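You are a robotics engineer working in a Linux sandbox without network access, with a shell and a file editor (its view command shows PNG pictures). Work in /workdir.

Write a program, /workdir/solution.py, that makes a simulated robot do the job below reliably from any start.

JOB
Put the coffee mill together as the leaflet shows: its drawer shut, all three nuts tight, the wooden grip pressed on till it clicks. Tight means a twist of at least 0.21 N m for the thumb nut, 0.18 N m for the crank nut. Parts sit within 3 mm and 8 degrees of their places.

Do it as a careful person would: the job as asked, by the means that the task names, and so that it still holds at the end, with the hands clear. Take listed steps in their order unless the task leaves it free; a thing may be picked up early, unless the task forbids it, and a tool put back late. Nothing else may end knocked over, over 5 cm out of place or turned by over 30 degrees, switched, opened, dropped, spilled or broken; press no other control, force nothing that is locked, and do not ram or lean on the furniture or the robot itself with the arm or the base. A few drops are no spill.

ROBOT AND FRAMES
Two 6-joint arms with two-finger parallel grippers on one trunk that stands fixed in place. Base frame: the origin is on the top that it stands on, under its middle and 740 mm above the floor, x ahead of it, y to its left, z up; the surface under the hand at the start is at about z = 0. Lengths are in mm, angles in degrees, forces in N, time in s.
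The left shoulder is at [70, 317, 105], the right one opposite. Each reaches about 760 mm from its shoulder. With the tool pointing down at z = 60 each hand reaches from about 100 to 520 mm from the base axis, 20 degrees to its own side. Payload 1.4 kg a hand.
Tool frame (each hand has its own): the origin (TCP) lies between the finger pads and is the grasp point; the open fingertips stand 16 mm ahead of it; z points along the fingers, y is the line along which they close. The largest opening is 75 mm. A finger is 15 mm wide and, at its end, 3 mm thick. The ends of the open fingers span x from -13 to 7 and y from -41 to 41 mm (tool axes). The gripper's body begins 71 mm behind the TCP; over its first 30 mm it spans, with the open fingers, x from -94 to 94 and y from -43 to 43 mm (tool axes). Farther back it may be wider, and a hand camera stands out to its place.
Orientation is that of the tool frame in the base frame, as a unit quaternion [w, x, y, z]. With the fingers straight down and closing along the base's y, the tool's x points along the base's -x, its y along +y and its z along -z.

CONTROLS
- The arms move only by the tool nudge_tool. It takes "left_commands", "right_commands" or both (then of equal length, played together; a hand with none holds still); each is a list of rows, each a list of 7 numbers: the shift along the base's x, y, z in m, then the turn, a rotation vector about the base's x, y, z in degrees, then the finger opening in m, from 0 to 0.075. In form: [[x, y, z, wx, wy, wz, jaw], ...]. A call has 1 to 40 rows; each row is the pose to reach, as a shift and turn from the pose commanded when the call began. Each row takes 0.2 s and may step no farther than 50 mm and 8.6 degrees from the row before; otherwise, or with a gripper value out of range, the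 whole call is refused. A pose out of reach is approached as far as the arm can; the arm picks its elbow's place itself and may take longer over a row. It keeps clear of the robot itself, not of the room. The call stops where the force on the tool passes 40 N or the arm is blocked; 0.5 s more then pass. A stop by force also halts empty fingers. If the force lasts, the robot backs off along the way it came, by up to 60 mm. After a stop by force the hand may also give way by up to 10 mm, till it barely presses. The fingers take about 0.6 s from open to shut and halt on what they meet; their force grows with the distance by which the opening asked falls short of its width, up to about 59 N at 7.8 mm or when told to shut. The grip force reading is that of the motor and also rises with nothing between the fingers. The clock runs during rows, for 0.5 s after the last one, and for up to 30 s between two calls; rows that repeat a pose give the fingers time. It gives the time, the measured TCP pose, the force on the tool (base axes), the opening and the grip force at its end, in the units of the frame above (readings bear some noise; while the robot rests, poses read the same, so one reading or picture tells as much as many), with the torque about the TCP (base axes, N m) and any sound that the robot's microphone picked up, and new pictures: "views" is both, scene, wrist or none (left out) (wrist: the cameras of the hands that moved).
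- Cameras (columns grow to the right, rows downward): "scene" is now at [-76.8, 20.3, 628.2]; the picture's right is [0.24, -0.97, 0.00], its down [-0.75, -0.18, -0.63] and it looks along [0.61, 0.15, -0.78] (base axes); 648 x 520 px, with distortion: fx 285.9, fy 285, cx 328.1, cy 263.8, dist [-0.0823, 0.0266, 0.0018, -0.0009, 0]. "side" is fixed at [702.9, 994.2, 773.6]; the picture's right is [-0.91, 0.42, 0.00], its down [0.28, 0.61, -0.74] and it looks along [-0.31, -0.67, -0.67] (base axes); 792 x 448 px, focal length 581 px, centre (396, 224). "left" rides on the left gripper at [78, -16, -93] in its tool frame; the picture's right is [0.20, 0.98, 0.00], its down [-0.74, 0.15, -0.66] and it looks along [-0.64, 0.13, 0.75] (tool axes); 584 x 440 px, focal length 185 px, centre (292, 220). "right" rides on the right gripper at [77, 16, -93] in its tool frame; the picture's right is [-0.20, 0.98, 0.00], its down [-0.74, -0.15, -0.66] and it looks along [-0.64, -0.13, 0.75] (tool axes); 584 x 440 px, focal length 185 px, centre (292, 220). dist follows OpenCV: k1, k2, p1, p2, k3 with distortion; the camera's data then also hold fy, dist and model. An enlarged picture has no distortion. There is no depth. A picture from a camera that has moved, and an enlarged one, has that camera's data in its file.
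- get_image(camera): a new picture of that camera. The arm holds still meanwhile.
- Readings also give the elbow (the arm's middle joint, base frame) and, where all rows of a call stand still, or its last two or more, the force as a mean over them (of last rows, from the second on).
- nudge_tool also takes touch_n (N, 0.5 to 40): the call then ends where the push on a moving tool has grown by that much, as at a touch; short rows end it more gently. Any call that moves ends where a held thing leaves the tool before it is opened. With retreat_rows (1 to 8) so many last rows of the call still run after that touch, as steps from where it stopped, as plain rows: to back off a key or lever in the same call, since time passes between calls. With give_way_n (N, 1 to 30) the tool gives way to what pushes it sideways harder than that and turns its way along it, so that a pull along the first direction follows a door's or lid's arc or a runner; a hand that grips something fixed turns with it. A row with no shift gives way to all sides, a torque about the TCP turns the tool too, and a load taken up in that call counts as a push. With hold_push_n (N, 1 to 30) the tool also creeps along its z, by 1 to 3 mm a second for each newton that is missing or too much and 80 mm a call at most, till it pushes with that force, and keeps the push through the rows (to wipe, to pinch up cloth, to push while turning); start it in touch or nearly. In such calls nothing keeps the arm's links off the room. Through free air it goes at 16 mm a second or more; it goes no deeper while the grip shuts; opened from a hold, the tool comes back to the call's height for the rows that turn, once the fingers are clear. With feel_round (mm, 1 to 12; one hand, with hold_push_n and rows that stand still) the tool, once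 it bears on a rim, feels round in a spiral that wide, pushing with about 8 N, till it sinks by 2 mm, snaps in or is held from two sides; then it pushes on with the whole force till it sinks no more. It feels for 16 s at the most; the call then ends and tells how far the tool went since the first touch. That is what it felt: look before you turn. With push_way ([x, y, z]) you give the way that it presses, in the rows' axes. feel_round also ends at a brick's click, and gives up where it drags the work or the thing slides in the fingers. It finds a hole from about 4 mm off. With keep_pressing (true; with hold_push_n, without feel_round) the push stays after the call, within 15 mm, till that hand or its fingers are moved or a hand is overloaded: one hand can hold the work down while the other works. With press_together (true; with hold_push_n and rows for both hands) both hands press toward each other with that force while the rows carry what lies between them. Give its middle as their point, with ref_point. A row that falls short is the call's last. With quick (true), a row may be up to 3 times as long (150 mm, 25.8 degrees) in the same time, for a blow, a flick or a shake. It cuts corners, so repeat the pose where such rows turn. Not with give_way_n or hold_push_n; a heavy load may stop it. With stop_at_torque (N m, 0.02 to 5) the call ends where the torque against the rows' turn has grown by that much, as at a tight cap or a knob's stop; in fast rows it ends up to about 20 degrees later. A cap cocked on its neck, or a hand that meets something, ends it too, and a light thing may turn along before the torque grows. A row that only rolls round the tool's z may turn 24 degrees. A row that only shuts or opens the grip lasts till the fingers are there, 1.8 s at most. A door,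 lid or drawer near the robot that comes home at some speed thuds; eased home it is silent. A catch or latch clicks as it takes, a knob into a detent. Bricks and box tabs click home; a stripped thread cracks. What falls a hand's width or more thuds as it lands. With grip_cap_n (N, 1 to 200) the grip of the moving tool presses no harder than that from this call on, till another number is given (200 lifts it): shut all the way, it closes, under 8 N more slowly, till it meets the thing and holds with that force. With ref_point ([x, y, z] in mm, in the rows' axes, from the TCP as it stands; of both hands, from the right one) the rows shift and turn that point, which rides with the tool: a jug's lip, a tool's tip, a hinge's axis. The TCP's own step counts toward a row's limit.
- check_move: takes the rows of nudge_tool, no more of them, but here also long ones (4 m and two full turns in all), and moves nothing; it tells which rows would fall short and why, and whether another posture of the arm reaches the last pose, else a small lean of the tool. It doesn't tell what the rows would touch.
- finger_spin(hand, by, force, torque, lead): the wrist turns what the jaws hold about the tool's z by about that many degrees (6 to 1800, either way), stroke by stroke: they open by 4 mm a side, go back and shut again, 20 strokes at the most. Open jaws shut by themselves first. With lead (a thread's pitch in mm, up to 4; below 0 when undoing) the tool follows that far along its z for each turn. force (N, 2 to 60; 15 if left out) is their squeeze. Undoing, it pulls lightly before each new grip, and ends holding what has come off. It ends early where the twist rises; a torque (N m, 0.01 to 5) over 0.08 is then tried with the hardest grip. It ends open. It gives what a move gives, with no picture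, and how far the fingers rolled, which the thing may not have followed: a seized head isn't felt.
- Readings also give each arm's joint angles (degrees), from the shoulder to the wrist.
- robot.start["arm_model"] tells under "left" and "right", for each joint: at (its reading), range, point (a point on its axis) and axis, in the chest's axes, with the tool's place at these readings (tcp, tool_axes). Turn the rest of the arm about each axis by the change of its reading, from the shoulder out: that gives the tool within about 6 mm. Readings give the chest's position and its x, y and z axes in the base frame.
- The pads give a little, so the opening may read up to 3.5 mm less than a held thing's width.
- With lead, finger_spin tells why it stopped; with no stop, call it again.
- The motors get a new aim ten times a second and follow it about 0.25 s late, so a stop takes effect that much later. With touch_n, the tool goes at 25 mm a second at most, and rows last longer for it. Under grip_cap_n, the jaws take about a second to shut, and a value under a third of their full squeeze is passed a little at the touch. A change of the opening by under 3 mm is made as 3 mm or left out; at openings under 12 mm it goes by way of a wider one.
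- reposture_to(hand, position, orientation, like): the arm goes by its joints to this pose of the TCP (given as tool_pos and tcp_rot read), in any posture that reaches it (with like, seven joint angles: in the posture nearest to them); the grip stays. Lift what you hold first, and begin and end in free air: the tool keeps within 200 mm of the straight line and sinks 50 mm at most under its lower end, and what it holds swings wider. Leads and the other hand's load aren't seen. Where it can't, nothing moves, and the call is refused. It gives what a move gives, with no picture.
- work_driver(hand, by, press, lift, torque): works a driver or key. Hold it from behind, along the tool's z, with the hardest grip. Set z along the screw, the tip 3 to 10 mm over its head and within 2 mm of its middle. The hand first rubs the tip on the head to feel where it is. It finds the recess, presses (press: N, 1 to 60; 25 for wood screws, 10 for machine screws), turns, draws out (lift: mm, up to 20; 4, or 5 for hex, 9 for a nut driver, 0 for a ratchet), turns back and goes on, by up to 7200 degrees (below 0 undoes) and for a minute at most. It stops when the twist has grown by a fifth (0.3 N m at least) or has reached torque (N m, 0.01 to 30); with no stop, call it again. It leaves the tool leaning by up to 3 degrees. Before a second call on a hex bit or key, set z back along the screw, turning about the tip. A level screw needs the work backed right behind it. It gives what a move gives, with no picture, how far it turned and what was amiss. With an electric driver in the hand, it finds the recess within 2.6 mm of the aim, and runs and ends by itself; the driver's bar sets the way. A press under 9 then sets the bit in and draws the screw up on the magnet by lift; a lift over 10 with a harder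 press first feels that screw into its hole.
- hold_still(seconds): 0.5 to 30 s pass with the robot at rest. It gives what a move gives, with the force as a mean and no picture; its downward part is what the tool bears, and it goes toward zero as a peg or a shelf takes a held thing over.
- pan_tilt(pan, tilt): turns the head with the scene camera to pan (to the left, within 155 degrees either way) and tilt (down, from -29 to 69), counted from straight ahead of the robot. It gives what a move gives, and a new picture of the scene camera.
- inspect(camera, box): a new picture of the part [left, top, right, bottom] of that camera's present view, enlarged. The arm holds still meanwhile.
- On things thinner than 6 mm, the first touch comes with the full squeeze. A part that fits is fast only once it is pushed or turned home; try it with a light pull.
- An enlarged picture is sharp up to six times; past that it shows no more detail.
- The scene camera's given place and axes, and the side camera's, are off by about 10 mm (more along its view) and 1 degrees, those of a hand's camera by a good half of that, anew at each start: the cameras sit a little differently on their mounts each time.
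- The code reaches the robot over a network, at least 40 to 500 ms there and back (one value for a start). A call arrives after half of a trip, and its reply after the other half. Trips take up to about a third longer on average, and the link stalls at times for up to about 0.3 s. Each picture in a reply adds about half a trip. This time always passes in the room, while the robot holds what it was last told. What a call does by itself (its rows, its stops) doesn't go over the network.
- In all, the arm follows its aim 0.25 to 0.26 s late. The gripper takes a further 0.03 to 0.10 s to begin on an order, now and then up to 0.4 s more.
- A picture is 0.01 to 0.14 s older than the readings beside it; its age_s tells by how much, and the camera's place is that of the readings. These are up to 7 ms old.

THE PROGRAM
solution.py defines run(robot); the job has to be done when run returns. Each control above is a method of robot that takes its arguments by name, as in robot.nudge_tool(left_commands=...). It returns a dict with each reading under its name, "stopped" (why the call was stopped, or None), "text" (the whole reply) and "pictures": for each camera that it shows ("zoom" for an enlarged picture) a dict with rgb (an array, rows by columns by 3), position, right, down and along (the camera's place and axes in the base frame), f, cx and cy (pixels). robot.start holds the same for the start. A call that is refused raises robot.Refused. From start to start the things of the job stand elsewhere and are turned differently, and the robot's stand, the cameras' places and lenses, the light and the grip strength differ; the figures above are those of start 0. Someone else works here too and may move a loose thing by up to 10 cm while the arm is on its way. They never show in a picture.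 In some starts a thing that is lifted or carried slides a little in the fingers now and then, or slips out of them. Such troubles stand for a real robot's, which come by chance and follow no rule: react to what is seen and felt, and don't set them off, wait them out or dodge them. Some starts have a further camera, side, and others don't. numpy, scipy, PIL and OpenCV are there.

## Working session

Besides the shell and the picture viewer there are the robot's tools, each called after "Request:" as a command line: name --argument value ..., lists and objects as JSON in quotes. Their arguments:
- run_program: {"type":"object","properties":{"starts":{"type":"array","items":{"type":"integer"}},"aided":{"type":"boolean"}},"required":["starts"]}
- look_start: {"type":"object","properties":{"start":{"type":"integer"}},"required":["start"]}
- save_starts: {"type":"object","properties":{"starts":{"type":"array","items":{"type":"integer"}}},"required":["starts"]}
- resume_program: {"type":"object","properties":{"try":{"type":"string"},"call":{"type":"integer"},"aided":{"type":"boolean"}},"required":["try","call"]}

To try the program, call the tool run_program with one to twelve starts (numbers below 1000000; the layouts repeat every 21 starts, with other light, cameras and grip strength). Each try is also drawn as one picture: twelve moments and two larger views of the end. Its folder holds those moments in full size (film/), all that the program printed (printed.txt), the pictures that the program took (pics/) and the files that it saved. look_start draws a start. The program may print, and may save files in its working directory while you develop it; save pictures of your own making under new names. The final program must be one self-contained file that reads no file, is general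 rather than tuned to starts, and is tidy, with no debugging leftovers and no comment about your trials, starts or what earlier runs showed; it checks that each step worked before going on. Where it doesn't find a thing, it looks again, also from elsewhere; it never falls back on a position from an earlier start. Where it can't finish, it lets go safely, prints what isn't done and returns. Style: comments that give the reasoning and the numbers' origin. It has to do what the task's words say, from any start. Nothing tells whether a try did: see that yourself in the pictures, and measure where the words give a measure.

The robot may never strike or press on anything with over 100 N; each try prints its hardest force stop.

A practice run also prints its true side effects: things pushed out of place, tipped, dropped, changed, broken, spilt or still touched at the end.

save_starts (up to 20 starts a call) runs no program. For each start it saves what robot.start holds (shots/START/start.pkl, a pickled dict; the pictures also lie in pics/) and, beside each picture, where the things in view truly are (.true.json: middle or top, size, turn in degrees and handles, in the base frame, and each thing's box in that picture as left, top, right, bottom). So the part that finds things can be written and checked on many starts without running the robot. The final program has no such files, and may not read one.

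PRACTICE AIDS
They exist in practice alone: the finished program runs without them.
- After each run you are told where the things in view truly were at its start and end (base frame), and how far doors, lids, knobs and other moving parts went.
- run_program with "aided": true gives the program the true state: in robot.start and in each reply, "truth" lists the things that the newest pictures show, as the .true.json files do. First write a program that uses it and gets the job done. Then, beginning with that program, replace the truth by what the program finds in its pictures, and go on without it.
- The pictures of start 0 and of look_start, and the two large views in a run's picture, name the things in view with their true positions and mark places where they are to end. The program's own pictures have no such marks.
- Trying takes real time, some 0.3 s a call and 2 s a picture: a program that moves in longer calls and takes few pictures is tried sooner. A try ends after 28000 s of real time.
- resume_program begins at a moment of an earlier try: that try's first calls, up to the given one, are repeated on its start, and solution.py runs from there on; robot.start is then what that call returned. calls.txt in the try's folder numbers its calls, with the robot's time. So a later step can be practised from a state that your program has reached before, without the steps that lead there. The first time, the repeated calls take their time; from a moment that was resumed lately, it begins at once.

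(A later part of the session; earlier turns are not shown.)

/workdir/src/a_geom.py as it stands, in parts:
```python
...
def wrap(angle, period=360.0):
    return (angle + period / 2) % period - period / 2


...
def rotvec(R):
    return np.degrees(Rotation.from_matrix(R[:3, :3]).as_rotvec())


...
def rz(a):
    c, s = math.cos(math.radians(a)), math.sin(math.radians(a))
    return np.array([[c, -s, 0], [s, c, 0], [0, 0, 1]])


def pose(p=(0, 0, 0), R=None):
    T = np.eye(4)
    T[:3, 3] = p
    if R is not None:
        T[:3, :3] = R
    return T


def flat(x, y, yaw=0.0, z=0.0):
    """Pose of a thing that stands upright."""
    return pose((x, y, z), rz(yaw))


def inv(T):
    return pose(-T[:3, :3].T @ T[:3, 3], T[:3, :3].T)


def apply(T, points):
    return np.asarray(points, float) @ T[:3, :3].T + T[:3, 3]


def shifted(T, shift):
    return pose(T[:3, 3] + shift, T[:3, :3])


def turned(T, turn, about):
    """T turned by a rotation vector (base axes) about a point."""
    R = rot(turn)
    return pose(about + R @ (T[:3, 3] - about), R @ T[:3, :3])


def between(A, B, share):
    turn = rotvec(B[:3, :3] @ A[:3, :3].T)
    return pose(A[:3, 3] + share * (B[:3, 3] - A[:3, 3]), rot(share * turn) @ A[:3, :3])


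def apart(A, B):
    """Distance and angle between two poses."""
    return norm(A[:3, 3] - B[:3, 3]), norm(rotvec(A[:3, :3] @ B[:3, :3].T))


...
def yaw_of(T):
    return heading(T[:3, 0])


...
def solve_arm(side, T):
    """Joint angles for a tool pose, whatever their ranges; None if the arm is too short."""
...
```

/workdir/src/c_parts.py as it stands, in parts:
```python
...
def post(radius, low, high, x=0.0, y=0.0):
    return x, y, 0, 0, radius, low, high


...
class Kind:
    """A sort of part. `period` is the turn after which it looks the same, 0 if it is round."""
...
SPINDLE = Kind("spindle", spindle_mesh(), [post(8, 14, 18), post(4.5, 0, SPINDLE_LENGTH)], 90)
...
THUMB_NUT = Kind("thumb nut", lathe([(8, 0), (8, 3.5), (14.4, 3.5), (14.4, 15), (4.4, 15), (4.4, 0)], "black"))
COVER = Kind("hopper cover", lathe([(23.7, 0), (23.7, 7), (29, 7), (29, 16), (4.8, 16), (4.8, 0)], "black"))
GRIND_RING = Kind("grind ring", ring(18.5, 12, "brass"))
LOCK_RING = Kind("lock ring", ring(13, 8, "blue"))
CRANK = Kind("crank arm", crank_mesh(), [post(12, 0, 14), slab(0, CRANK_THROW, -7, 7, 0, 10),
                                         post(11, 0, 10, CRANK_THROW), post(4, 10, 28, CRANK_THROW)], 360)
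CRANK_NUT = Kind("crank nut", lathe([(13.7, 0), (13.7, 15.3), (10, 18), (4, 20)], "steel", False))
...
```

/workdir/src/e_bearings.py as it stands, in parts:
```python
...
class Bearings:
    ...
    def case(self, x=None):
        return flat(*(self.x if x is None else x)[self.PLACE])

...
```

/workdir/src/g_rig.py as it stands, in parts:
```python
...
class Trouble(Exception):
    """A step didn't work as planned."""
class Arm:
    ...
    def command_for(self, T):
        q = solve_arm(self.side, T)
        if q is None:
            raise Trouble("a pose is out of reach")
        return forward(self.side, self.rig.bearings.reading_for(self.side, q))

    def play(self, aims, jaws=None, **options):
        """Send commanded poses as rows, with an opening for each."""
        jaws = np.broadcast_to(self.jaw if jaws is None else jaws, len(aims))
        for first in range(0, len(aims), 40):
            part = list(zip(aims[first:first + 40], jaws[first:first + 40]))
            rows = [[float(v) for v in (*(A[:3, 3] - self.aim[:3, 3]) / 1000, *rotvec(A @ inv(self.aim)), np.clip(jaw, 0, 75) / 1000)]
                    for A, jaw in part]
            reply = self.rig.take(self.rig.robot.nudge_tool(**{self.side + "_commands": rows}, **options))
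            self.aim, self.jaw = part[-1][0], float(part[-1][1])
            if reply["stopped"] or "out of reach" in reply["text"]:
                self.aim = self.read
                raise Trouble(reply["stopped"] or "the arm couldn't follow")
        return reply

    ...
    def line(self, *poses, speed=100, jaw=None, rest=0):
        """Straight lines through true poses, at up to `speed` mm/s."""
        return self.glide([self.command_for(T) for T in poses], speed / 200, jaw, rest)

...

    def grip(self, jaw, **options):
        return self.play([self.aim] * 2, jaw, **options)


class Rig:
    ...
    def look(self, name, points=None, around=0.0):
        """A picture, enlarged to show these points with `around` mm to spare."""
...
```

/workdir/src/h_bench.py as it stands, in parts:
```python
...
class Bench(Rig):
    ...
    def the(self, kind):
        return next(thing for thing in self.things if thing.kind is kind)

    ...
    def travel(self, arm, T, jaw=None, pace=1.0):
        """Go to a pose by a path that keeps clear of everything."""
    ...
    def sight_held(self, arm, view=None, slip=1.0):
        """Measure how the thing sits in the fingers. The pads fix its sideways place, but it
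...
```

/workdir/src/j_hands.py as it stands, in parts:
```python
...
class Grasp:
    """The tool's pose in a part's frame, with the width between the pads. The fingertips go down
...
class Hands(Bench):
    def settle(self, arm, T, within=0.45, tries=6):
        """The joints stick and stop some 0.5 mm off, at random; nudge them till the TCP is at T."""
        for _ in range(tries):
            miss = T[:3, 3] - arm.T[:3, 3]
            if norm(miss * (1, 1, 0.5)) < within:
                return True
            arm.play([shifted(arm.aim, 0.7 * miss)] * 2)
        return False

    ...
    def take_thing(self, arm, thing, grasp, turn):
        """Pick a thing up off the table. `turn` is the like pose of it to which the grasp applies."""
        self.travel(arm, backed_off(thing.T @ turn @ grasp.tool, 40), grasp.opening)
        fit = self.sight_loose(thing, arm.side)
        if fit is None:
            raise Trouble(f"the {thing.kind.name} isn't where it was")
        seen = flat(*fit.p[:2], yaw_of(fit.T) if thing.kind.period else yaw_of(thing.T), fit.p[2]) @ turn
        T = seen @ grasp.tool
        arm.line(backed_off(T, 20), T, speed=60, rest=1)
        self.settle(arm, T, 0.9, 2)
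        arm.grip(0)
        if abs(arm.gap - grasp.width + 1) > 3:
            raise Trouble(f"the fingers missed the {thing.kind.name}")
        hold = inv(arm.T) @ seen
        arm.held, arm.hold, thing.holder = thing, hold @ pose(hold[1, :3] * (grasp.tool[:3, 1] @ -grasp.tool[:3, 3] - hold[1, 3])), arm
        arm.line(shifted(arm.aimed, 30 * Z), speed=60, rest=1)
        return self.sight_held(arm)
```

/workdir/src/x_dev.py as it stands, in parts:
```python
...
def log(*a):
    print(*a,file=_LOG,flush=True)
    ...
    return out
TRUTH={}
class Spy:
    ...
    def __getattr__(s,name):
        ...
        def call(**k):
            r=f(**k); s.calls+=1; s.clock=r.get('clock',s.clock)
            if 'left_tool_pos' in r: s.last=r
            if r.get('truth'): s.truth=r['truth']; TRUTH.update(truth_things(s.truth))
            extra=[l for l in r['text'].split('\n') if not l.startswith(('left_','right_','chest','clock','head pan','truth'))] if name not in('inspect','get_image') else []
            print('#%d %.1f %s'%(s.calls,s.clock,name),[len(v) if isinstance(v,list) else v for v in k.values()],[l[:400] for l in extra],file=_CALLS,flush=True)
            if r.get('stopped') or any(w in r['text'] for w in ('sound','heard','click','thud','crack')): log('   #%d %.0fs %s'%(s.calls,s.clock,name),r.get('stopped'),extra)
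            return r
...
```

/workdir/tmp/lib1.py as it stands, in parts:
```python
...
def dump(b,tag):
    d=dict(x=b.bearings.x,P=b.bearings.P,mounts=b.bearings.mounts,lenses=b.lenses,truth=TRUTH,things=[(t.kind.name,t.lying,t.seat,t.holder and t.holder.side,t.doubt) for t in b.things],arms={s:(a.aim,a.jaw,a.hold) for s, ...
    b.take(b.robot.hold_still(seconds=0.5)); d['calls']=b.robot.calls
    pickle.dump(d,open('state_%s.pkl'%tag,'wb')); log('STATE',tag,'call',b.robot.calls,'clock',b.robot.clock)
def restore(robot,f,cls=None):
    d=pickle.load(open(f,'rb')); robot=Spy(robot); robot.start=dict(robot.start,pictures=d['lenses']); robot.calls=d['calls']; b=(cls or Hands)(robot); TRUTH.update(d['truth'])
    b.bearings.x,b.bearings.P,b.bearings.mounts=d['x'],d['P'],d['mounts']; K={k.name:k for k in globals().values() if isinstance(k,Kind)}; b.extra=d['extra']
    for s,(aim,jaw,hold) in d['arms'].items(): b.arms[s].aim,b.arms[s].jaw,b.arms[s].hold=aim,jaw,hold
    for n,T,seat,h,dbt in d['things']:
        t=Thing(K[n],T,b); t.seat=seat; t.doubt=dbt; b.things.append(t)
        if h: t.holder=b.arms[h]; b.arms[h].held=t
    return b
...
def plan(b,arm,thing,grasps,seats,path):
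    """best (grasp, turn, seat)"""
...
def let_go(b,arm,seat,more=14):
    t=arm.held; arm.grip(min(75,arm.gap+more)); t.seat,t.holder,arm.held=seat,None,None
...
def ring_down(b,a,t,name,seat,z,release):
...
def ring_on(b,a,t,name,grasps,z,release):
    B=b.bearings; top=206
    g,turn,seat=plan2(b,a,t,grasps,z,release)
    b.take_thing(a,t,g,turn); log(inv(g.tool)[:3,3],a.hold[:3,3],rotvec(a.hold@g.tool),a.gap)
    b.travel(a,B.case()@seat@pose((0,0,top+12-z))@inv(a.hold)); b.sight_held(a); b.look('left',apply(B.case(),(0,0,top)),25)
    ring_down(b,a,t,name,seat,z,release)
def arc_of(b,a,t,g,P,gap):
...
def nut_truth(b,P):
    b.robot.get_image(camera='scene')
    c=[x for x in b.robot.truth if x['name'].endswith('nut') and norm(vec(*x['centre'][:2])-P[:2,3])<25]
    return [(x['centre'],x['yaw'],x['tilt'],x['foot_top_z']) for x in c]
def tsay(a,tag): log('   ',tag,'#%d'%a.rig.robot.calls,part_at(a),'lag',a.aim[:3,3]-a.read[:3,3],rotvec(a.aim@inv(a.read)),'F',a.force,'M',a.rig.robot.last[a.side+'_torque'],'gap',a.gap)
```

View /workdir/tmp/a.png

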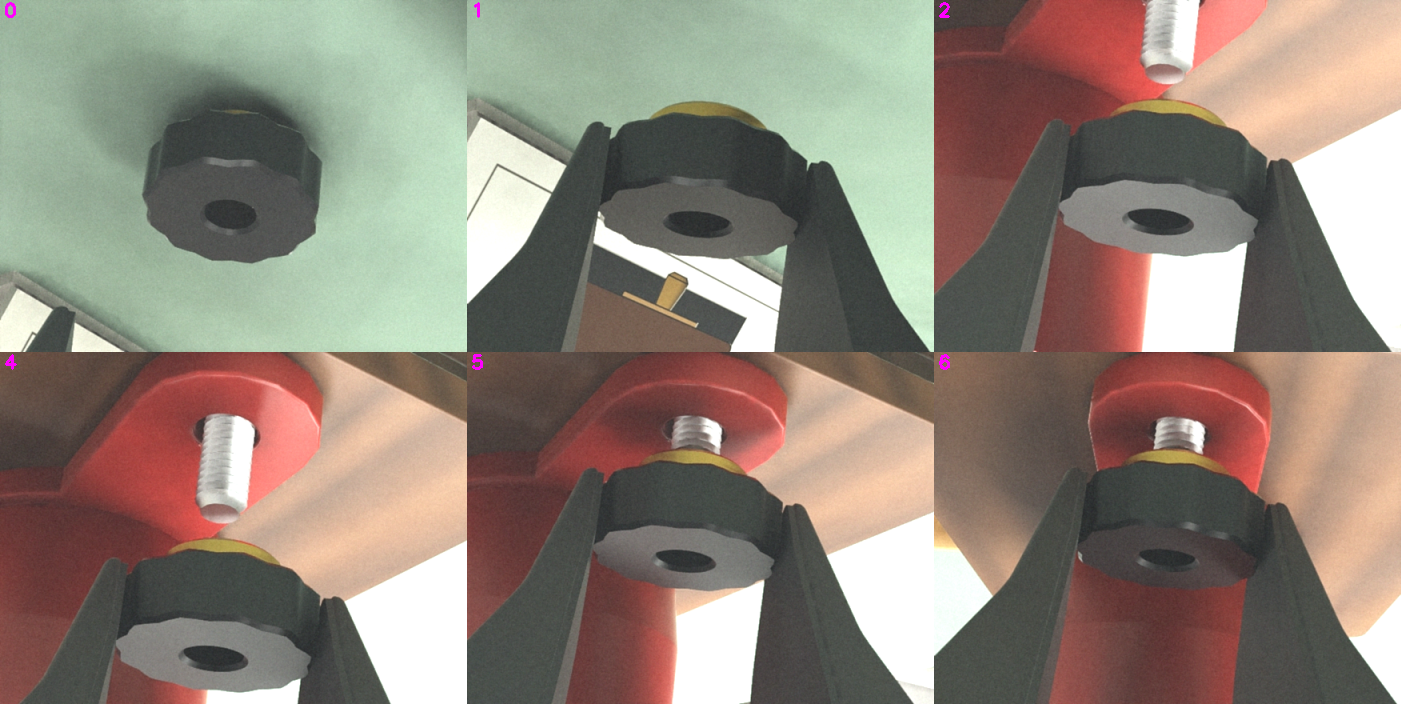

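```bash
cd /workdir && cat > tmp/e7.py <<'E'
def run(robot):
    b=restore(robot,'/workdir/runs/018_start13/state_turned.pkl'); a=b.arms['left']; B=b.bearings
    t=a.held; P=B.case()@pose((60,0,102.3)); c=P[:3,3]
    let_go(b,a,pose((60,0,102.3)),8); log(nut_truth(b,P))
    g=Grasp(28.8,5,8,45); th,span=arc_of(b,a,t,g,P,36); log(th,span)
    T0=P@pose(R=rz(th))@g.tool
    a.line(shifted(a.aimed,25*Z)); b.travel(a,shifted(T0,25*Z)); a.line(T0,rest=1); a.grip(36,grip_cap_n=12)
    z=102.3
    for k in range(26):
        T=shifted(T0,(z-102.3)*Z)
        a.grip(0); tsay(a,'shut') if False else None; F=b.robot.last['left_grasp_force']
        a.line(*[turned(shifted(T,-0.8*Z),-s*Z,c) for s in np.linspace(0,span,12)[1:]],speed=200,rest=1)
        lag=rotvec(a.aim@inv(a.read)); n=nut_truth(b,P)
        log(k,'#%d'%b.robot.calls,'t %.0f'%b.robot.clock,'lag',a.aim[:3,3]-a.read[:3,3],lag,'M',b.robot.last['left_torque'],'gap',a.gap,F,n); z=n[0][0][2]-7.5
        if lag[2]<-1.5: break
        a.grip(36); a.line(*[turned(T,-s*Z,c) for s in np.linspace(span,0,12)[1:]],speed=200,rest=1)
        if k%4==3: dump(b,'s%d'%k)
    dump(b,'tight')
E
./mk tmp/lib1.py tmp/e7.py
```

```text
(no output)
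```

Request:
resume_program --try "018_start13" --call 289 --aided true

```text
start 13: the program ran to its end; ended at 696 s after 143 calls; force stops 0; side effects: none; picture: runs/019_start13/film.png
truly, at the start (base frame, mm): mill case middle [348.0, 288.0, 55.0], turned -135.0 degrees; grounds drawer middle [540.0, 315.0, 22.0], turned -132.0 degrees; outer burr middle [339.0, 437.0, 11.0], turned -32.0 degrees; steel spindle middle [253.0, 190.0, 81.0], turned -139.0 degrees; thrust washer middle [408.0, 84.0, 4.0], turned -47.0 degrees; cone burr middle [442.0, 199.0, 11.0], turned 55.0 degrees; spindle sleeve middle [296.0, 40.0, 14.0], turned -130.0 degrees; red hopper middle [562.0, 491.0, 29.0], turned 4.0 degrees; hopper cover middle [232.0, 568.0, 8.0], turned 107.0 degrees; notched grind ring middle [340.0, -47.0, 6.0], turned 134.0 degrees; lock ring middle [131.0, 128.0, 4.0], turned 63.0 degrees; crank arm middle [217.0, 332.0, 14.0], turned -108.0 degrees; thumb nut middle [139.0, -9.0, 8.0], turned -131.0 degrees; thumb nut middle [419.0, 154.0, 8.0], turned 62.0 degrees; crank nut middle [306.0, 131.0, 10.0], turned -130.0 degrees; wooden crank grip middle [145.0, 230.0, 13.0], turned -35.0 degrees
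truly, at the end (base frame, mm): mill case middle [348.0, 289.0, 55.0], turned -135.0 degrees; grounds drawer middle [540.0, 315.0, 22.0], turned -132.0 degrees; steel spindle middle [354.0, 283.0, 136.0], turned -90.0 degrees; spindle sleeve middle [354.0, 283.0, 129.0], turned -86.0 degrees; red hopper middle [355.0, 283.0, 118.0], turned 45.0 degrees; hopper cover middle [232.0, 568.0, 8.0], turned 107.0 degrees; notched grind ring middle [340.0, -47.0, 6.0], turned 134.0 degrees; lock ring middle [131.0, 128.0, 4.0], turned 63.0 degrees; crank arm middle [217.0, 332.0, 14.0], turned -108.0 degrees; thumb nut middle [139.0, -9.0, 8.0], turned -131.0 degrees; thumb nut middle [312.0, 240.0, 102.0], turned 115.0 degrees; crank nut middle [306.0, 131.0, 10.0], turned -130.0 degrees; wooden crank grip middle [144.0, 227.0, 13.0], turned -103.0 degrees; spindle block middle [253.0, 190.0, 13.0], turned -139.0 degrees; mill leaflet middle [694.0, 153.0, 133.0], turned -144.0 degrees
```

```bash
cd /workdir && cat runs/019_start13/log.txt; tail -5 runs/019_start13/printed.txt
```

```text
[([311.0, 240.0, 110.0], 108.0, 0, [102.0, 117.0])]
200 120
0 #298 t 381 lag [-1.09  0.7   0.24] [ 0.35  0.1  -0.01] M [0.04, -0.04, 0.05] gap 28.6 9.2 [([311.0, 240.0, 109.0], -11.0, 0, [102.0, 117.0])]
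1 #303 t 393 lag [-0.5   1.3  -0.56] [ 0.52  0.2  -0.31] M [-0.06, 0.07, 0.02] gap 28.6 10.7 [([311.0, 240.0, 109.0], -130.0, 0, [102.0, 117.0])]
2 #308 t 405 lag [-0.6   0.7   0.04] [ 0.5   0.24 -0.13] M [-0.01, 0.03, 0.0] gap 28.6 11.0 [([311.0, 240.0, 109.0], 110.0, 0, [101.0, 116.0])]
3 #313 t 417 lag [-1.2   1.    0.24] [ 0.38  0.36 -0.45] M [-0.07, 0.02, 0.08] gap 28.6 15.0 [([311.0, 240.0, 108.0], -9.0, 0, [101.0, 116.0])]
STATE s3 call 316 clock 424.2
4 #319 t 430 lag [-0.5   0.9  -0.26] [ 0.2   0.06 -0.29] M [-0.05, -0.06, 0.03] gap 28.6 15.6 [([311.0, 240.0, 108.0], -129.0, 0, [100.0, 115.0])]
5 #324 t 442 lag [-0.8   0.7  -0.06] [ 0.49  0.39 -0.04] M [-0.09, -0.08, 0.04] gap 28.6 15.1 [([311.0, 240.0, 107.0], 111.0, 0, [100.0, 115.0])]
6 #329 t 455 lag [-0.71  0.8  -0.26] [ 0.63  0.25 -0.38] M [0.01, -0.02, 0.05] gap 28.6 13.5 [([311.0, 240.0, 107.0], -9.0, 0, [99.0, 115.0])]
7 #334 t 467 lag [-0.51  0.1   0.74] [ 0.39  0.21 -0.16] M [0.08, -0.01, 0.04] gap 28.6 11.1 [([311.0, 240.0, 107.0], -129.0, 0, [99.0, 114.0])]
STATE s7 call 337 clock 474.1
8 #340 t 480 lag [-1.01  1.    0.34] [ 0.35  0.33 -0.02] M [0.1, 0.0, 0.06] gap 28.6 10.5 [([311.0, 240.0, 106.0], 111.0, 0, [99.0, 114.0])]
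9 #345 t 492 lag [-0.91  0.6  -0.16] [ 0.64  0.17 -0.06] M [0.05, 0.0, 0.02] gap 28.6 11.0 [([311.0, 240.0, 106.0], -9.0, 0, [98.0, 113.0])]
10 #350 t 504 lag [-0.71  0.4   0.84] [ 0.46  0.08 -0.19] M [0.12, 0.02, 0.03] gap 28.6 14.8 [([311.0, 240.0, 105.0], -129.0, 0, [98.0, 113.0])]
11 #355 t 516 lag [-0.92  0.2  -0.46] [ 0.71  0.18 -0.04] M [0.1, -0.08, 0.03] gap 28.6 14.9 [([311.0, 240.0, 105.0], 111.0, 0, [97.0, 112.0])]
STATE s11 call 358 clock 523.3
12 #361 t 529 lag [-0.92  0.6   0.44] [0.65 0.23 0.15] M [0.04, -0.01, 0.05] gap 28.6 15.3 [([311.0, 240.0, 104.0], -10.0, 0, [97.0, 112.0])]
13 #366 t 541 lag [-0.62  0.7  -0.46] [ 0.45  0.13 -0.04] M [0.0, -0.1, 0.04] gap 28.6 15.3 [([311.0, 240.0, 104.0], -129.0, 0, [97.0, 112.0])]
14 #371 t 553 lag [-0.42  0.2   1.04] [ 0.23  0.27 -0.22] M [0.1, 0.02, 0.01] gap 28.6 15.2 [([311.0, 240.0, 104.0], 111.0, 0, [96.0, 111.0])]
15 #376 t 565 lag [-0.62  0.5   0.54] [ 0.52  0.34 -0.19] M [0.02, 0.15, -0.01] gap 28.6 15.6 [([311.0, 240.0, 103.0], -9.0, 0, [96.0, 111.0])]
STATE s15 call 379 clock 572.3
16 #382 t 578 lag [-0.83  0.5  -0.37] [0.5  0.18 0.  ] M [0.03, 0.02, 0.06] gap 28.6 14.7 [([311.0, 240.0, 103.0], -129.0, 0, [95.0, 110.0])]
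17 #387 t 591 lag [0.27 0.4  0.23] [ 0.69 -0.62 -0.71] M [0.04, -0.05, 0.13] gap 29.1 15.0 [([311.0, 240.0, 102.0], 119.0, 0, [95.0, 110.0])]
18 #392 t 603 lag [ 0.17 -0.7   0.73] [ 0.34 -0.11 -0.94] M [-0.02, 0.03, 0.18] gap 29.1 11.3 [([311.0, 240.0, 102.0], 119.0, 0, [95.0, 110.0])]
19 #397 t 614 lag [ 0.17 -0.5   0.73] [ 0.57 -0.58 -0.92] M [0.01, -0.01, 0.13] gap 29.1 11.0 [([311.0, 240.0, 102.0], 118.0, 0, [95.0, 110.0])]
STATE s19 call 400 clock 621.5
20 #403 t 628 lag [ 0.27 -0.3   1.03] [ 0.36 -0.37 -0.81] M [0.0, 0.01, 0.13] gap 29.1 10.8 [([311.0, 240.0, 102.0], 118.0, 0, [95.0, 110.0])]
21 #408 t 639 lag [-0.33 -0.    0.93] [ 0.22 -0.43 -0.74] M [-0.04, 0.07, 0.07] gap 29.1 11.1 [([311.0, 240.0, 102.0], 117.0, 0, [95.0, 110.0])]
22 #413 t 652 lag [-0.03 -0.7   0.63] [ 0.37 -0.22 -0.66] M [0.02, 0.07, 0.16] gap 28.9 10.9 [([312.0, 240.0, 102.0], 116.0, 0, [95.0, 110.0])]
23 #418 t 664 lag [ 0.47 -0.8   1.03] [ 0.19 -0.66 -0.64] M [0.08, -0.06, 0.17] gap 28.9 10.2 [([312.0, 240.0, 102.0], 116.0, 0, [95.0, 110.0])]
STATE s23 call 421 clock 670.8
24 #424 t 677 lag [ 0.67 -0.5   1.23] [ 0.21 -0.52 -1.17] M [0.0, 0.05, 0.16] gap 28.9 10.6 [([312.0, 240.0, 102.0], 116.0, 0, [95.0, 110.0])]
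25 #429 t 689 lag [ 0.47 -0.7   0.53] [ 0.35 -0.28 -0.86] M [0.05, 0.04, 0.15] gap 28.9 10.8 [([312.0, 240.0, 102.0], 115.0, 0, [95.0, 110.0])]
STATE tight call 432 clock 695.8
```

```bash
cd /workdir && cat > tmp/e7.py <<'E'
def run(robot):
    b=restore(robot,'/workdir/runs/019_start13/state_s19.pkl'); a=b.arms['left']; B=b.bearings
    t=[x for x in b.things if x.kind is THUMB_NUT][1]; P=B.case()@pose((60,0,94.6)); c=P[:3,3]
    g=Grasp(28.8,5,8,45); T=P@pose(R=rz(170))@g.tool
    a.line(*[turned(T,s*Z,c) for s in (20,10,0)],rest=1)
    for cap in (20,30,40,50,200):
        a.grip(0,grip_cap_n=cap); log('cap',cap,b.robot.last['left_grasp_force'],b.robot.last['left_torque'],rotvec(a.aim@inv(a.read)))
        for s in (2,4,7,11,16,24):
            a.line(turned(T,-s*Z,c),speed=60,rest=1)
            lag=rotvec(a.aim@inv(a.read)); n=nut_truth(b,P)
            log('  ',s,'#%d'%b.robot.calls,'lag',a.aim[:3,3]-a.read[:3,3],lag,'M',b.robot.last['left_torque'],'F',a.force,'gap',a.gap,n[0][1],TRUTH['mill case']['yaw'],TRUTH['red hopper']['yaw'])
        a.grip(36); a.line(*[turned(T,-s*Z,c) for s in (12,0)],speed=200,rest=1); log(nut_truth(b,P))
E
./mk tmp/lib1.py tmp/e7.py
```

```text
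(no output)
```

Request:
resume_program --try "019_start13" --call 400 --aided true

```text
start 13: the program crashed; ended at 706 s after 79 calls; force stops 0; side effects: none; picture: runs/020_start13/film.png
truly, at the start (base frame, mm): mill case middle [348.0, 288.0, 55.0], turned -135.0 degrees; grounds drawer middle [540.0, 315.0, 22.0], turned -132.0 degrees; outer burr middle [339.0, 437.0, 11.0], turned -32.0 degrees; steel spindle middle [253.0, 190.0, 81.0], turned -139.0 degrees; thrust washer middle [408.0, 84.0, 4.0], turned -47.0 degrees; cone burr middle [442.0, 199.0, 11.0], turned 55.0 degrees; spindle sleeve middle [296.0, 40.0, 14.0], turned -130.0 degrees; red hopper middle [562.0, 491.0, 29.0], turned 4.0 degrees; hopper cover middle [232.0, 568.0, 8.0], turned 107.0 degrees; notched grind ring middle [340.0, -47.0, 6.0], turned 134.0 degrees; lock ring middle [131.0, 128.0, 4.0], turned 63.0 degrees; crank arm middle [217.0, 332.0, 14.0], turned -108.0 degrees; thumb nut middle [139.0, -9.0, 8.0], turned -131.0 degrees; thumb nut middle [419.0, 154.0, 8.0], turned 62.0 degrees; crank nut middle [306.0, 131.0, 10.0], turned -130.0 degrees; wooden crank grip middle [145.0, 230.0, 13.0], turned -35.0 degrees
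truly, at the end (base frame, mm): mill case middle [348.0, 289.0, 55.0], turned -136.0 degrees; grounds drawer middle [540.0, 315.0, 22.0], turned -132.0 degrees; steel spindle middle [353.0, 283.0, 136.0], turned -91.0 degrees; red hopper middle [355.0, 284.0, 118.0], turned 44.0 degrees; hopper cover middle [232.0, 568.0, 8.0], turned 107.0 degrees; notched grind ring middle [340.0, -47.0, 6.0], turned 134.0 degrees; lock ring middle [131.0, 128.0, 4.0], turned 63.0 degrees; crank arm middle [217.0, 332.0, 14.0], turned -108.0 degrees; thumb nut middle [139.0, -9.0, 8.0], turned -131.0 degrees; thumb nut middle [311.0, 241.0, 102.0], turned 91.0 degrees; crank nut middle [306.0, 131.0, 10.0], turned -130.0 degrees; wooden crank grip middle [144.0, 227.0, 13.0], turned -103.0 degrees; spindle block middle [253.0, 190.0, 13.0], turned -139.0 degrees; mill leaflet middle [694.0, 153.0, 133.0], turned -144.0 degrees
Traceback (most recent call last):
  File "solution.py", line 1492, in run
    a.grip(36); a.line(*[turned(T,-s*Z,c) for s in (12,0)],speed=200,rest=1); log(nut_truth(b,P))
    ~~~~~~^^^^
  File "solution.py", line 1072, in grip
    return self.play([self.aim] * 2, jaw, **options)
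           ~~~~~~~~~^^^^^^^^^^^^^^^^^^^^^^^^^^^^^^^^
  File "solution.py", line 1045, in play
    raise Trouble(reply["stopped"] or "the arm couldn't follow")
<run_path>.Trouble: the arm couldn't follow
```

```bash
cd /workdir && cat runs/020_start13/log.txt; tail -5 runs/020_start13/printed.txt
```

```text
cap 20 16.4 [0.16, 0.07, 0.06] [ 0.08  0.23 -0.31]
   2 #404 lag [-0.86 -0.04  0.74] [ 0.48  0.51 -0.97] M [-0.03, -0.01, 0.1] F [ 1.5 -2.9  0.8] gap 28.9 118.0 -135.0 45.0
   4 #406 lag [-0.76  0.3   0.66] [ 0.29  0.5  -0.82] M [-0.03, -0.03, 0.12] F [-0.7 -1.3 -0.4] gap 29.1 118.0 -135.0 45.0
   7 #408 lag [-1.13  0.07  0.44] [ 0.39  0.42 -0.58] M [0.1, 0.02, 0.16] F [ 2.5 -3.5  0.2] gap 29.1 118.0 -135.0 45.0
   11 #410 lag [-0.76 -0.02  0.48] [ 0.66  0.1  -0.56] M [0.01, 0.01, 0.12] F [ 1.  -2.7  0.8] gap 29.1 118.0 -135.0 45.0
   16 #412 lag [-0.31  0.03  0.48] [ 0.1   0.01 -0.23] M [0.13, 0.08, 0.06] F [ 4.1 -3.6  0. ] gap 28.9 117.0 -135.0 45.0
   24 #414 lag [0.48 0.53 0.67] [ 0.55  0.2  -0.59] M [-0.04, -0.06, 0.06] F [-2.9 -0.2  1.5] gap 28.6 117.0 -135.0 45.0
[([311.0, 241.0, 102.0], 117.0, 0, [95.0, 110.0])]
cap 30 26.8 [0.14, 0.01, 0.14] [ 0.22  0.21 -0.21]
   2 #420 lag [-0.76 -0.24  0.84] [ 0.28  0.57 -0.7 ] M [0.17, 0.05, 0.19] F [ 1.7 -3.5  0.3] gap 28.6 116.0 -135.0 45.0
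   4 #422 lag [-0.96 -0.1   0.76] [ 0.54  0.46 -1.28] M [-0.1, -0.07, 0.18] F [ 0.  -2.4  0.8] gap 28.9 116.0 -135.0 45.0
   7 #424 lag [-0.83  0.07  0.74] [ 0.47  0.71 -1.02] M [-0.02, -0.04, 0.21] F [ 1.5 -2.8  0.5] gap 28.9 115.0 -135.0 45.0
   11 #426 lag [-1.06 -0.22  0.78] [ 0.53  0.39 -0.92] M [-0.07, -0.03, 0.18] F [ 0.2 -3.1 -0.4] gap 29.1 115.0 -135.0 45.0
   16 #428 lag [-0.91  0.03  0.58] [ 0.43  0.59 -0.97] M [0.03, 0.05, 0.17] F [ 2.3 -3.2  0.6] gap 28.9 115.0 -135.0 45.0
   24 #430 lag [-1.12 -0.07  0.67] [ 0.3  -0.05 -1.22] M [-0.08, -0.05, 0.13] F [ 1.6 -2.9  1.5] gap 28.3 115.0 -135.0 45.0
[([311.0, 241.0, 102.0], 115.0, 0, [95.0, 110.0])]
cap 40 32.5 [-0.29, -0.04, -0.05] [ 0.22 -0.03 -0.14]
   2 #436 lag [-1.26 -0.64  0.54] [ 0.48  0.49 -0.99] M [0.07, 0.02, 0.19] F [ 1.8 -3.8 -0.7] gap 28.6 114.0 -135.0 45.0
   4 #438 lag [-1.26  0.5   0.56] [ 0.65  0.56 -1.21] M [-0.11, -0.07, 0.17] F [ 2.4 -1.9  0.2] gap 28.6 112.0 -135.0 45.0
   7 #440 lag [-1.13  0.67  0.64] [ 0.63  0.76 -1.22] M [-0.09, 0.05, 0.23] F [ 2.5 -1.8 -0.4] gap 28.6 110.0 -135.0 45.0
   11 #442 lag [-0.76  0.18  0.58] [ 0.89  0.44 -1.57] M [-0.1, 0.01, 0.27] F [ 0.3 -1.5  0.8] gap 28.6 109.0 -135.0 45.0
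   16 #444 lag [-0.91  0.43  0.58] [ 0.75  0.35 -1.73] M [-0.08, 0.02, 0.29] F [ 2.  -2.7 -0.9] gap 28.9 108.0 -135.0 45.0
   24 #446 lag [-0.92 -0.07  0.67] [ 0.58  0.2  -0.92] M [-0.14, -0.09, 0.11] F [-1.4 -0.6  0.1] gap 28.6 108.0 -135.0 45.0
[([311.0, 241.0, 102.0], 108.0, 0, [95.0, 110.0])]
cap 50 54.2 [-0.24, -0.32, -0.15] [ 0.23  0.1  -0.  ]
   2 #452 lag [-1.46 -0.44  0.84] [ 0.23  0.4  -1.17] M [-0.13, -0.22, 0.04] F [ 2.  -2.7 -0.5] gap 28.1 108.0 -135.0 45.0
   4 #454 lag [-1.16  0.4   0.86] [ 0.52  0.63 -1.16] M [0.04, 0.06, 0.25] F [ 3.3 -3.3  0.6] gap 28.1 107.0 -135.0 45.0
   7 #456 lag [-1.13 -0.43  0.74] [ 0.59  0.78 -1.3 ] M [-0.14, -0.04, 0.19] F [ 3.3 -2.5 -0.2] gap 28.1 105.0 -135.0 45.0
   11 #458 lag [-1.06  0.08  0.78] [ 0.84  0.81 -1.63] M [0.07, 0.04, 0.34] F [ 3.6 -2.7 -0.6] gap 28.1 102.0 -135.0 45.0
   16 #460 lag [-1.31 -0.27  0.88] [ 1.09  0.53 -1.86] M [0.1, 0.1, 0.5] F [ 1.7 -3.8 -0.6] gap 28.1 98.0 -135.0 45.0
   24 #462 lag [-0.62  0.13  0.97] [ 1.28  0.52 -2.43] M [-0.07, 0.22, 0.55] F [ 2.2 -2.4  1.3] gap 28.1 92.0 -136.0 44.0
[([311.0, 241.0, 102.0], 92.0, 0, [95.0, 110.0])]
cap 200 53.9 [-0.07, -0.13, -0.04] [-0.09 -0.31 -0.04]
   2 #468 lag [-0.86 -1.04  0.54] [ 0.33  0.37 -1.04] M [0.11, 0.0, 0.25] F [ 0.4 -2.4  0.5] gap 28.6 92.0 -136.0 44.0
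   4 #470 lag [-0.86 -0.8   0.56] [ 0.68  0.43 -1.37] M [-0.07, -0.04, 0.3] F [ 0.8 -2.5  1.3] gap 28.9 92.0 -136.0 44.0
   7 #472 lag [-1.23 -0.83  0.54] [ 0.67  0.47 -1.77] M [-0.05, -0.1, 0.28] F [ 0.8 -2.8  0.4] gap 28.6 92.0 -136.0 44.0
   11 #474 lag [-1.06 -1.02  0.58] [ 0.48  0.53 -1.12] M [-0.03, -0.03, 0.21] F [ 0.8 -2.5  1. ] gap 28.6 92.0 -136.0 44.0
   16 #476 lag [-1.11 -0.67  0.58] [ 0.36  0.34 -0.81] M [0.01, 0.03, 0.1] F [ 3.  -3.3 -0.2] gap 28.1 92.0 -136.0 44.0
   24 #478 lag [-1.52 -0.87  0.87] [ 1.18  0.35 -2.72] M [-0.07, 0.1, 0.57] F [ 0.9 -4.   1. ] gap 28.1 91.0 -136.0 44.0
    return self.play([self.aim] * 2, jaw, **options)
           ~~~~~~~~~^^^^^^^^^^^^^^^^^^^^^^^^^^^^^^^^
  File "solution.py", line 1045, in play
    raise Trouble(reply["stopped"] or "the arm couldn't follow")
<run_path>.Trouble: the arm couldn't follow
```

```bash
cd /workdir && tail -3 runs/020_start13/replies.txt; ls -la --time-style=full-iso runs/0{12,13,14,15,16,17,18,19,20}_start13/{solution.py,log.txt,film.png} | awk '{print $7,$9}' | cut -c1-8,19-; stat -c '%w %n' runs/0{16,17,18,19,20}_start13/log.txt
```

```text
#477 704.0 nudge_tool [7] ["left joints allow a turn about the tool's z of: [160.0, -90.0]"]
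#478 704.0 get_image ['scene'] []
#479 705.7 nudge_tool [2] ["left hand out of reach, approached as far as the arm can: row 1 (row 1: the arm can't take that pose from this posture; short by 0.0 mm and 3.0 degrees)", "left joints allow a turn about the tool's z of: [160.0, -90.0]"]
00:00:00 runs/012_start13/film.png
04:39:35 runs/012_start13/log.txt
04:38:42 runs/012_start13/solution.py
00:00:00 runs/013_start13/film.png
04:44:05 runs/013_start13/log.txt
04:41:15 runs/013_start13/solution.py
00:00:00 runs/014_start13/film.png
04:53:27 runs/014_start13/log.txt
04:45:01 runs/014_start13/solution.py
00:00:00 runs/015_start13/film.png
05:04:04 runs/015_start13/log.txt
04:56:18 runs/015_start13/solution.py
00:00:00 runs/016_start13/film.png
05:08:54 runs/016_start13/log.txt
05:05:34 runs/016_start13/solution.py
00:00:00 runs/017_start13/film.png
05:14:20 runs/017_start13/log.txt
05:10:15 runs/017_start13/solution.py
00:00:00 runs/018_start13/film.png
05:18:00 runs/018_start13/log.txt
05:15:25 runs/018_start13/solution.py
00:00:00 runs/019_start13/film.png
05:31:15 runs/019_start13/log.txt
05:20:02 runs/019_start13/solution.py
00:00:00 runs/020_start13/film.png
05:41:30 runs/020_start13/log.txt
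05:32:46 runs/020_start13/solution.py
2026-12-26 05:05:35.243014270 +0000 runs/016_start13/log.txt
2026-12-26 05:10:16.011026113 +0000 runs/017_start13/log.txt
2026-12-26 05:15:25.851039181 +0000 runs/018_start13/log.txt
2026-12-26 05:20:03.339050885 +0000 runs/019_start13/log.txt
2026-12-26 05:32:47.779083128 +0000 runs/020_start13/log.txt
```

```bash
cd /workdir && python3 - <<'E'
p='src/g_rig.py'; s=open(p).read()
s=s.replace('''            if reply["stopped"] or "out of reach" in reply["text"]:
                self.aim = self.read
                raise Trouble(reply["stopped"] or "the arm couldn't follow")
''','''            distance, angle = apart(self.aim, self.read)
            if reply["stopped"] or "out of reach" in reply["text"] and (distance > 70 or angle > 20 or not pressing and distance > 15):
                self.aim = self.read
                raise Trouble(reply["stopped"] or "the arm couldn't follow")
''').replace("def play(self, aims, jaws=None, **options):","def play(self, aims, jaws=None, pressing=False, **options):")
s=s.replace('''    def grip(self, jaw, **options):''','''    def trim(self, share=1.0):
        """Rows are relative, so a load's droop is made good by counting from where the hand is."""
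        self.aim = between(self.aim, self.read, share)

    def grip(self, jaw, **options):''')
open(p,'w').write(s)
p='src/j_hands.py'; s=open(p).read()
s=s.replace('''            arm.play([shifted(arm.aim, 0.7 * miss)] * 2)
''','''            arm.trim(0.7)
            arm.play([arm.command_for(T)] * 2)
''').replace('''        arm.line(shifted(arm.aimed, 30 * Z), speed=60, rest=1)
''','''        arm.line(shifted(arm.aimed, 30 * Z), speed=60, rest=1)
        arm.trim()
''')
open(p,'w').write(s)
p='src/x_dev.py'; s=open(p).read()
s=s.replace("print('#%d %.1f %s'%(s.calls,s.clock,name)","print('#%d %.1f [%.0f] %s'%(s.calls,s.clock,time.time()-_T0,name)").replace("TRUTH={}","TRUTH={}; _T0=time.time()")
s+='''
_play=Arm.play; _K=open('stiff.txt','a')
def _play2(self,*a,**k):
    r=_play(self,*a,**k); q=solve_arm(self.side,self.aim)
    if q is not None: print(self.rig.robot.calls,*np.round(np.r_[self.q,q-self.q,self.force,r[self.side+'_torque']],3),file=_K,flush=True)
    return r
Arm.play=_play2
'''
open(p,'w').write(s)
E
cat > tmp/e7.py <<'E'
def run(robot):
    b=restore(robot,'/workdir/runs/017_start13/state_hopper.pkl'); a=b.arms['left']; B=b.bearings
    ring_on(b,a,b.the(COVER),'hopper cover',[Grasp(58,8.5,7,l) for l in (30,35,40)],142,144)
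    ring_on(b,a,b.the(GRIND_RING),'notched grind ring',[Grasp(37,2,9,l) for l in (30,35,40)],158,160)
    ring_on(b,a,b.the(LOCK_RING),'lock ring',[Grasp(26,1.5,6,l) for l in (30,35,40)],170,172)
    t=b.the(CRANK); sp=b.the(SPINDLE); sp.kind=Kind('x',SPINDLE.mesh,[post(3,0,141)])
    g,turn,seat=plan(b,a,t,[Grasp(14,1.5,8,l,f,(30,0)) for l in (30,35,40) for f in (0,180)],[flat(0,0,45+k,178) for k in (0,90,180,270)],[(0,0,40),(0,0,0)]); sp.kind=SPINDLE
    b.take_thing(a,t,g,turn); log(inv(g.tool)[:3,3],a.hold[:3,3],rotvec(a.hold@g.tool),a.gap)
    b.travel(a,B.case()@seat@pose((0,0,40))@inv(a.hold)); b.sight_held(a); b.look('left',apply(B.case(),(0,0,206)),25); dump(b,'crankhover')
    ring_down(b,a,t,'crank arm',seat,178,178)
    t=b.the(CRANK_NUT); g=Grasp(27.4,4,10,40); P=B.case()@pose((0,0,196)); sp.kind=Kind('x',SPINDLE.mesh,[post(3,0,125)]); th,span=arc_of(b,a,t,g,P,35); log(th,span)
    g,turn,seat=plan(b,a,t,[g],[flat(0,0,th,196)],[(0,0,0),(0,0,22)]); sp.kind=SPINDLE
    b.take_thing(a,t,g,turn); log(inv(g.tool)[:3,3],a.hold[:3,3],rotvec(a.hold@g.tool),a.gap)
    b.travel(a,B.case()@seat@pose((0,0,22))@inv(a.hold)); b.sight_held(a); b.look('left',apply(P,(0,0,10)),30); dump(b,'nuthover')
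    T=B.case()@seat@inv(a.hold)
    a.line(shifted(T,13*Z),speed=25,rest=1); b.settle(a,shifted(T,13*Z),0.6,4)
    for h in (13,8,5,3,1,-1,-3):
        a.line(shifted(T,h*Z),speed=25,rest=1); tsay(a,h); log(nut_truth(b,P))
        if a.aim[2,3]-a.read[2,3]<-1.3: break
    b.look('left',apply(P,(0,0,5)),30); dump(b,'on'); c=apply(a.T@a.hold,(0,0,0)); w=a.gap
    T=shifted(T,(h+0.5)*Z); z0=nut_truth(b,P)[0][0][2]; z=z0; b.extra=dict(T=T,c=c,span=span)
    for k in range(26):
        n=10 if k<4 else 7
        Tk=shifted(T,(z-z0)*Z); arc=[a.command_for(turned(Tk,-s*Z,c)) for s in span*(0.5-0.5*np.cos(np.linspace(0,np.pi,n+1)))]
        if k==0: a.play(arc[1:],w-3,quick=True)
        else: a.play([arc[-1]]*2+arc[-2::-1]+[arc[0]]*3+arc[1:],[w+9]*(n+3)+[w-3]*(n+2),quick=True)
        lag=rotvec(a.aim@inv(a.read)); nt=nut_truth(b,P)
        log(k,'#%d'%b.robot.calls,'t %.0f'%b.robot.clock,'lag',a.aim[:3,3]-a.read[:3,3],lag,'M',b.robot.last['left_torque'],'gap',a.gap,b.robot.last['left_grasp_force'],nt,[(TRUTH[x]['yaw'],TRUTH[x]['tilt']) for x in ('crank arm','steel spindle')]); z=nt[0][0][2]
        if abs(wrap(TRUTH['crank arm']['yaw']-yaw_of(b.the(CRANK).T)))>50 or lag[2]<-0.8 and k>3: break
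    b.look('left',apply(P,(0,0,5)),30); dump(b,'tight')
E
./mk tmp/lib1.py tmp/e7.py
```

```text
(no output)
```

Request:
resume_program --try "017_start13" --call 259 --aided true

```text
start 13: the program crashed; ended at 469 s after 100 calls; force stops 0; side effects: none; picture: runs/021_start13/film.png
truly, at the start (base frame, mm): mill case middle [348.0, 288.0, 55.0], turned -135.0 degrees; grounds drawer middle [540.0, 315.0, 22.0], turned -132.0 degrees; outer burr middle [339.0, 437.0, 11.0], turned -32.0 degrees; steel spindle middle [253.0, 190.0, 81.0], turned -139.0 degrees; thrust washer middle [408.0, 84.0, 4.0], turned -47.0 degrees; cone burr middle [442.0, 199.0, 11.0], turned 55.0 degrees; spindle sleeve middle [296.0, 40.0, 14.0], turned -130.0 degrees; red hopper middle [562.0, 491.0, 29.0], turned 4.0 degrees; hopper cover middle [232.0, 568.0, 8.0], turned 107.0 degrees; notched grind ring middle [340.0, -47.0, 6.0], turned 134.0 degrees; lock ring middle [131.0, 128.0, 4.0], turned 63.0 degrees; crank arm middle [217.0, 332.0, 14.0], turned -108.0 degrees; thumb nut middle [139.0, -9.0, 8.0], turned -131.0 degrees; thumb nut middle [419.0, 154.0, 8.0], turned 62.0 degrees; crank nut middle [306.0, 131.0, 10.0], turned -130.0 degrees; wooden crank grip middle [145.0, 230.0, 13.0], turned -35.0 degrees
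truly, at the end (base frame, mm): mill case middle [348.0, 289.0, 55.0], turned -135.0 degrees; grounds drawer middle [540.0, 315.0, 22.0], turned -132.0 degrees; steel spindle middle [354.0, 283.0, 136.0], turned -90.0 degrees; spindle sleeve middle [354.0, 283.0, 128.0], turned -86.0 degrees; red hopper middle [354.0, 283.0, 118.0], turned 45.0 degrees; hopper cover middle [354.0, 283.0, 150.0], turned 44.0 degrees; notched grind ring middle [353.0, 283.0, 164.0], turned 177.0 degrees; lock ring middle [354.0, 283.0, 174.0], turned 177.0 degrees; crank arm middle [251.0, 359.0, 14.0], turned 64.0 degrees; thumb nut middle [139.0, -9.0, 8.0], turned -131.0 degrees; thumb nut middle [419.0, 154.0, 8.0], turned 62.0 degrees; crank nut middle [306.0, 131.0, 10.0], turned -130.0 degrees; wooden crank grip middle [144.0, 227.0, 13.0], turned -103.0 degrees; spindle block middle [253.0, 190.0, 13.0], turned -139.0 degrees; mill leaflet middle [694.0, 153.0, 133.0], turned -144.0 degrees
Traceback (most recent call last):
  File "solution.py", line 1506, in run
    g,turn,seat=plan(b,a,t,[g],[flat(0,0,th,196)],[(0,0,0),(0,0,22)]); sp.kind=SPINDLE
                ~~~~^^^^^^^^^^^^^^^^^^^^^^^^^^^^^^^^^^^^^^^^^^^^^^^^^
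  File "solution.py", line 1446, in plan
    return best[1:]
           ~~~~^^^^
TypeError: 'NoneType' object is not subscriptable
```

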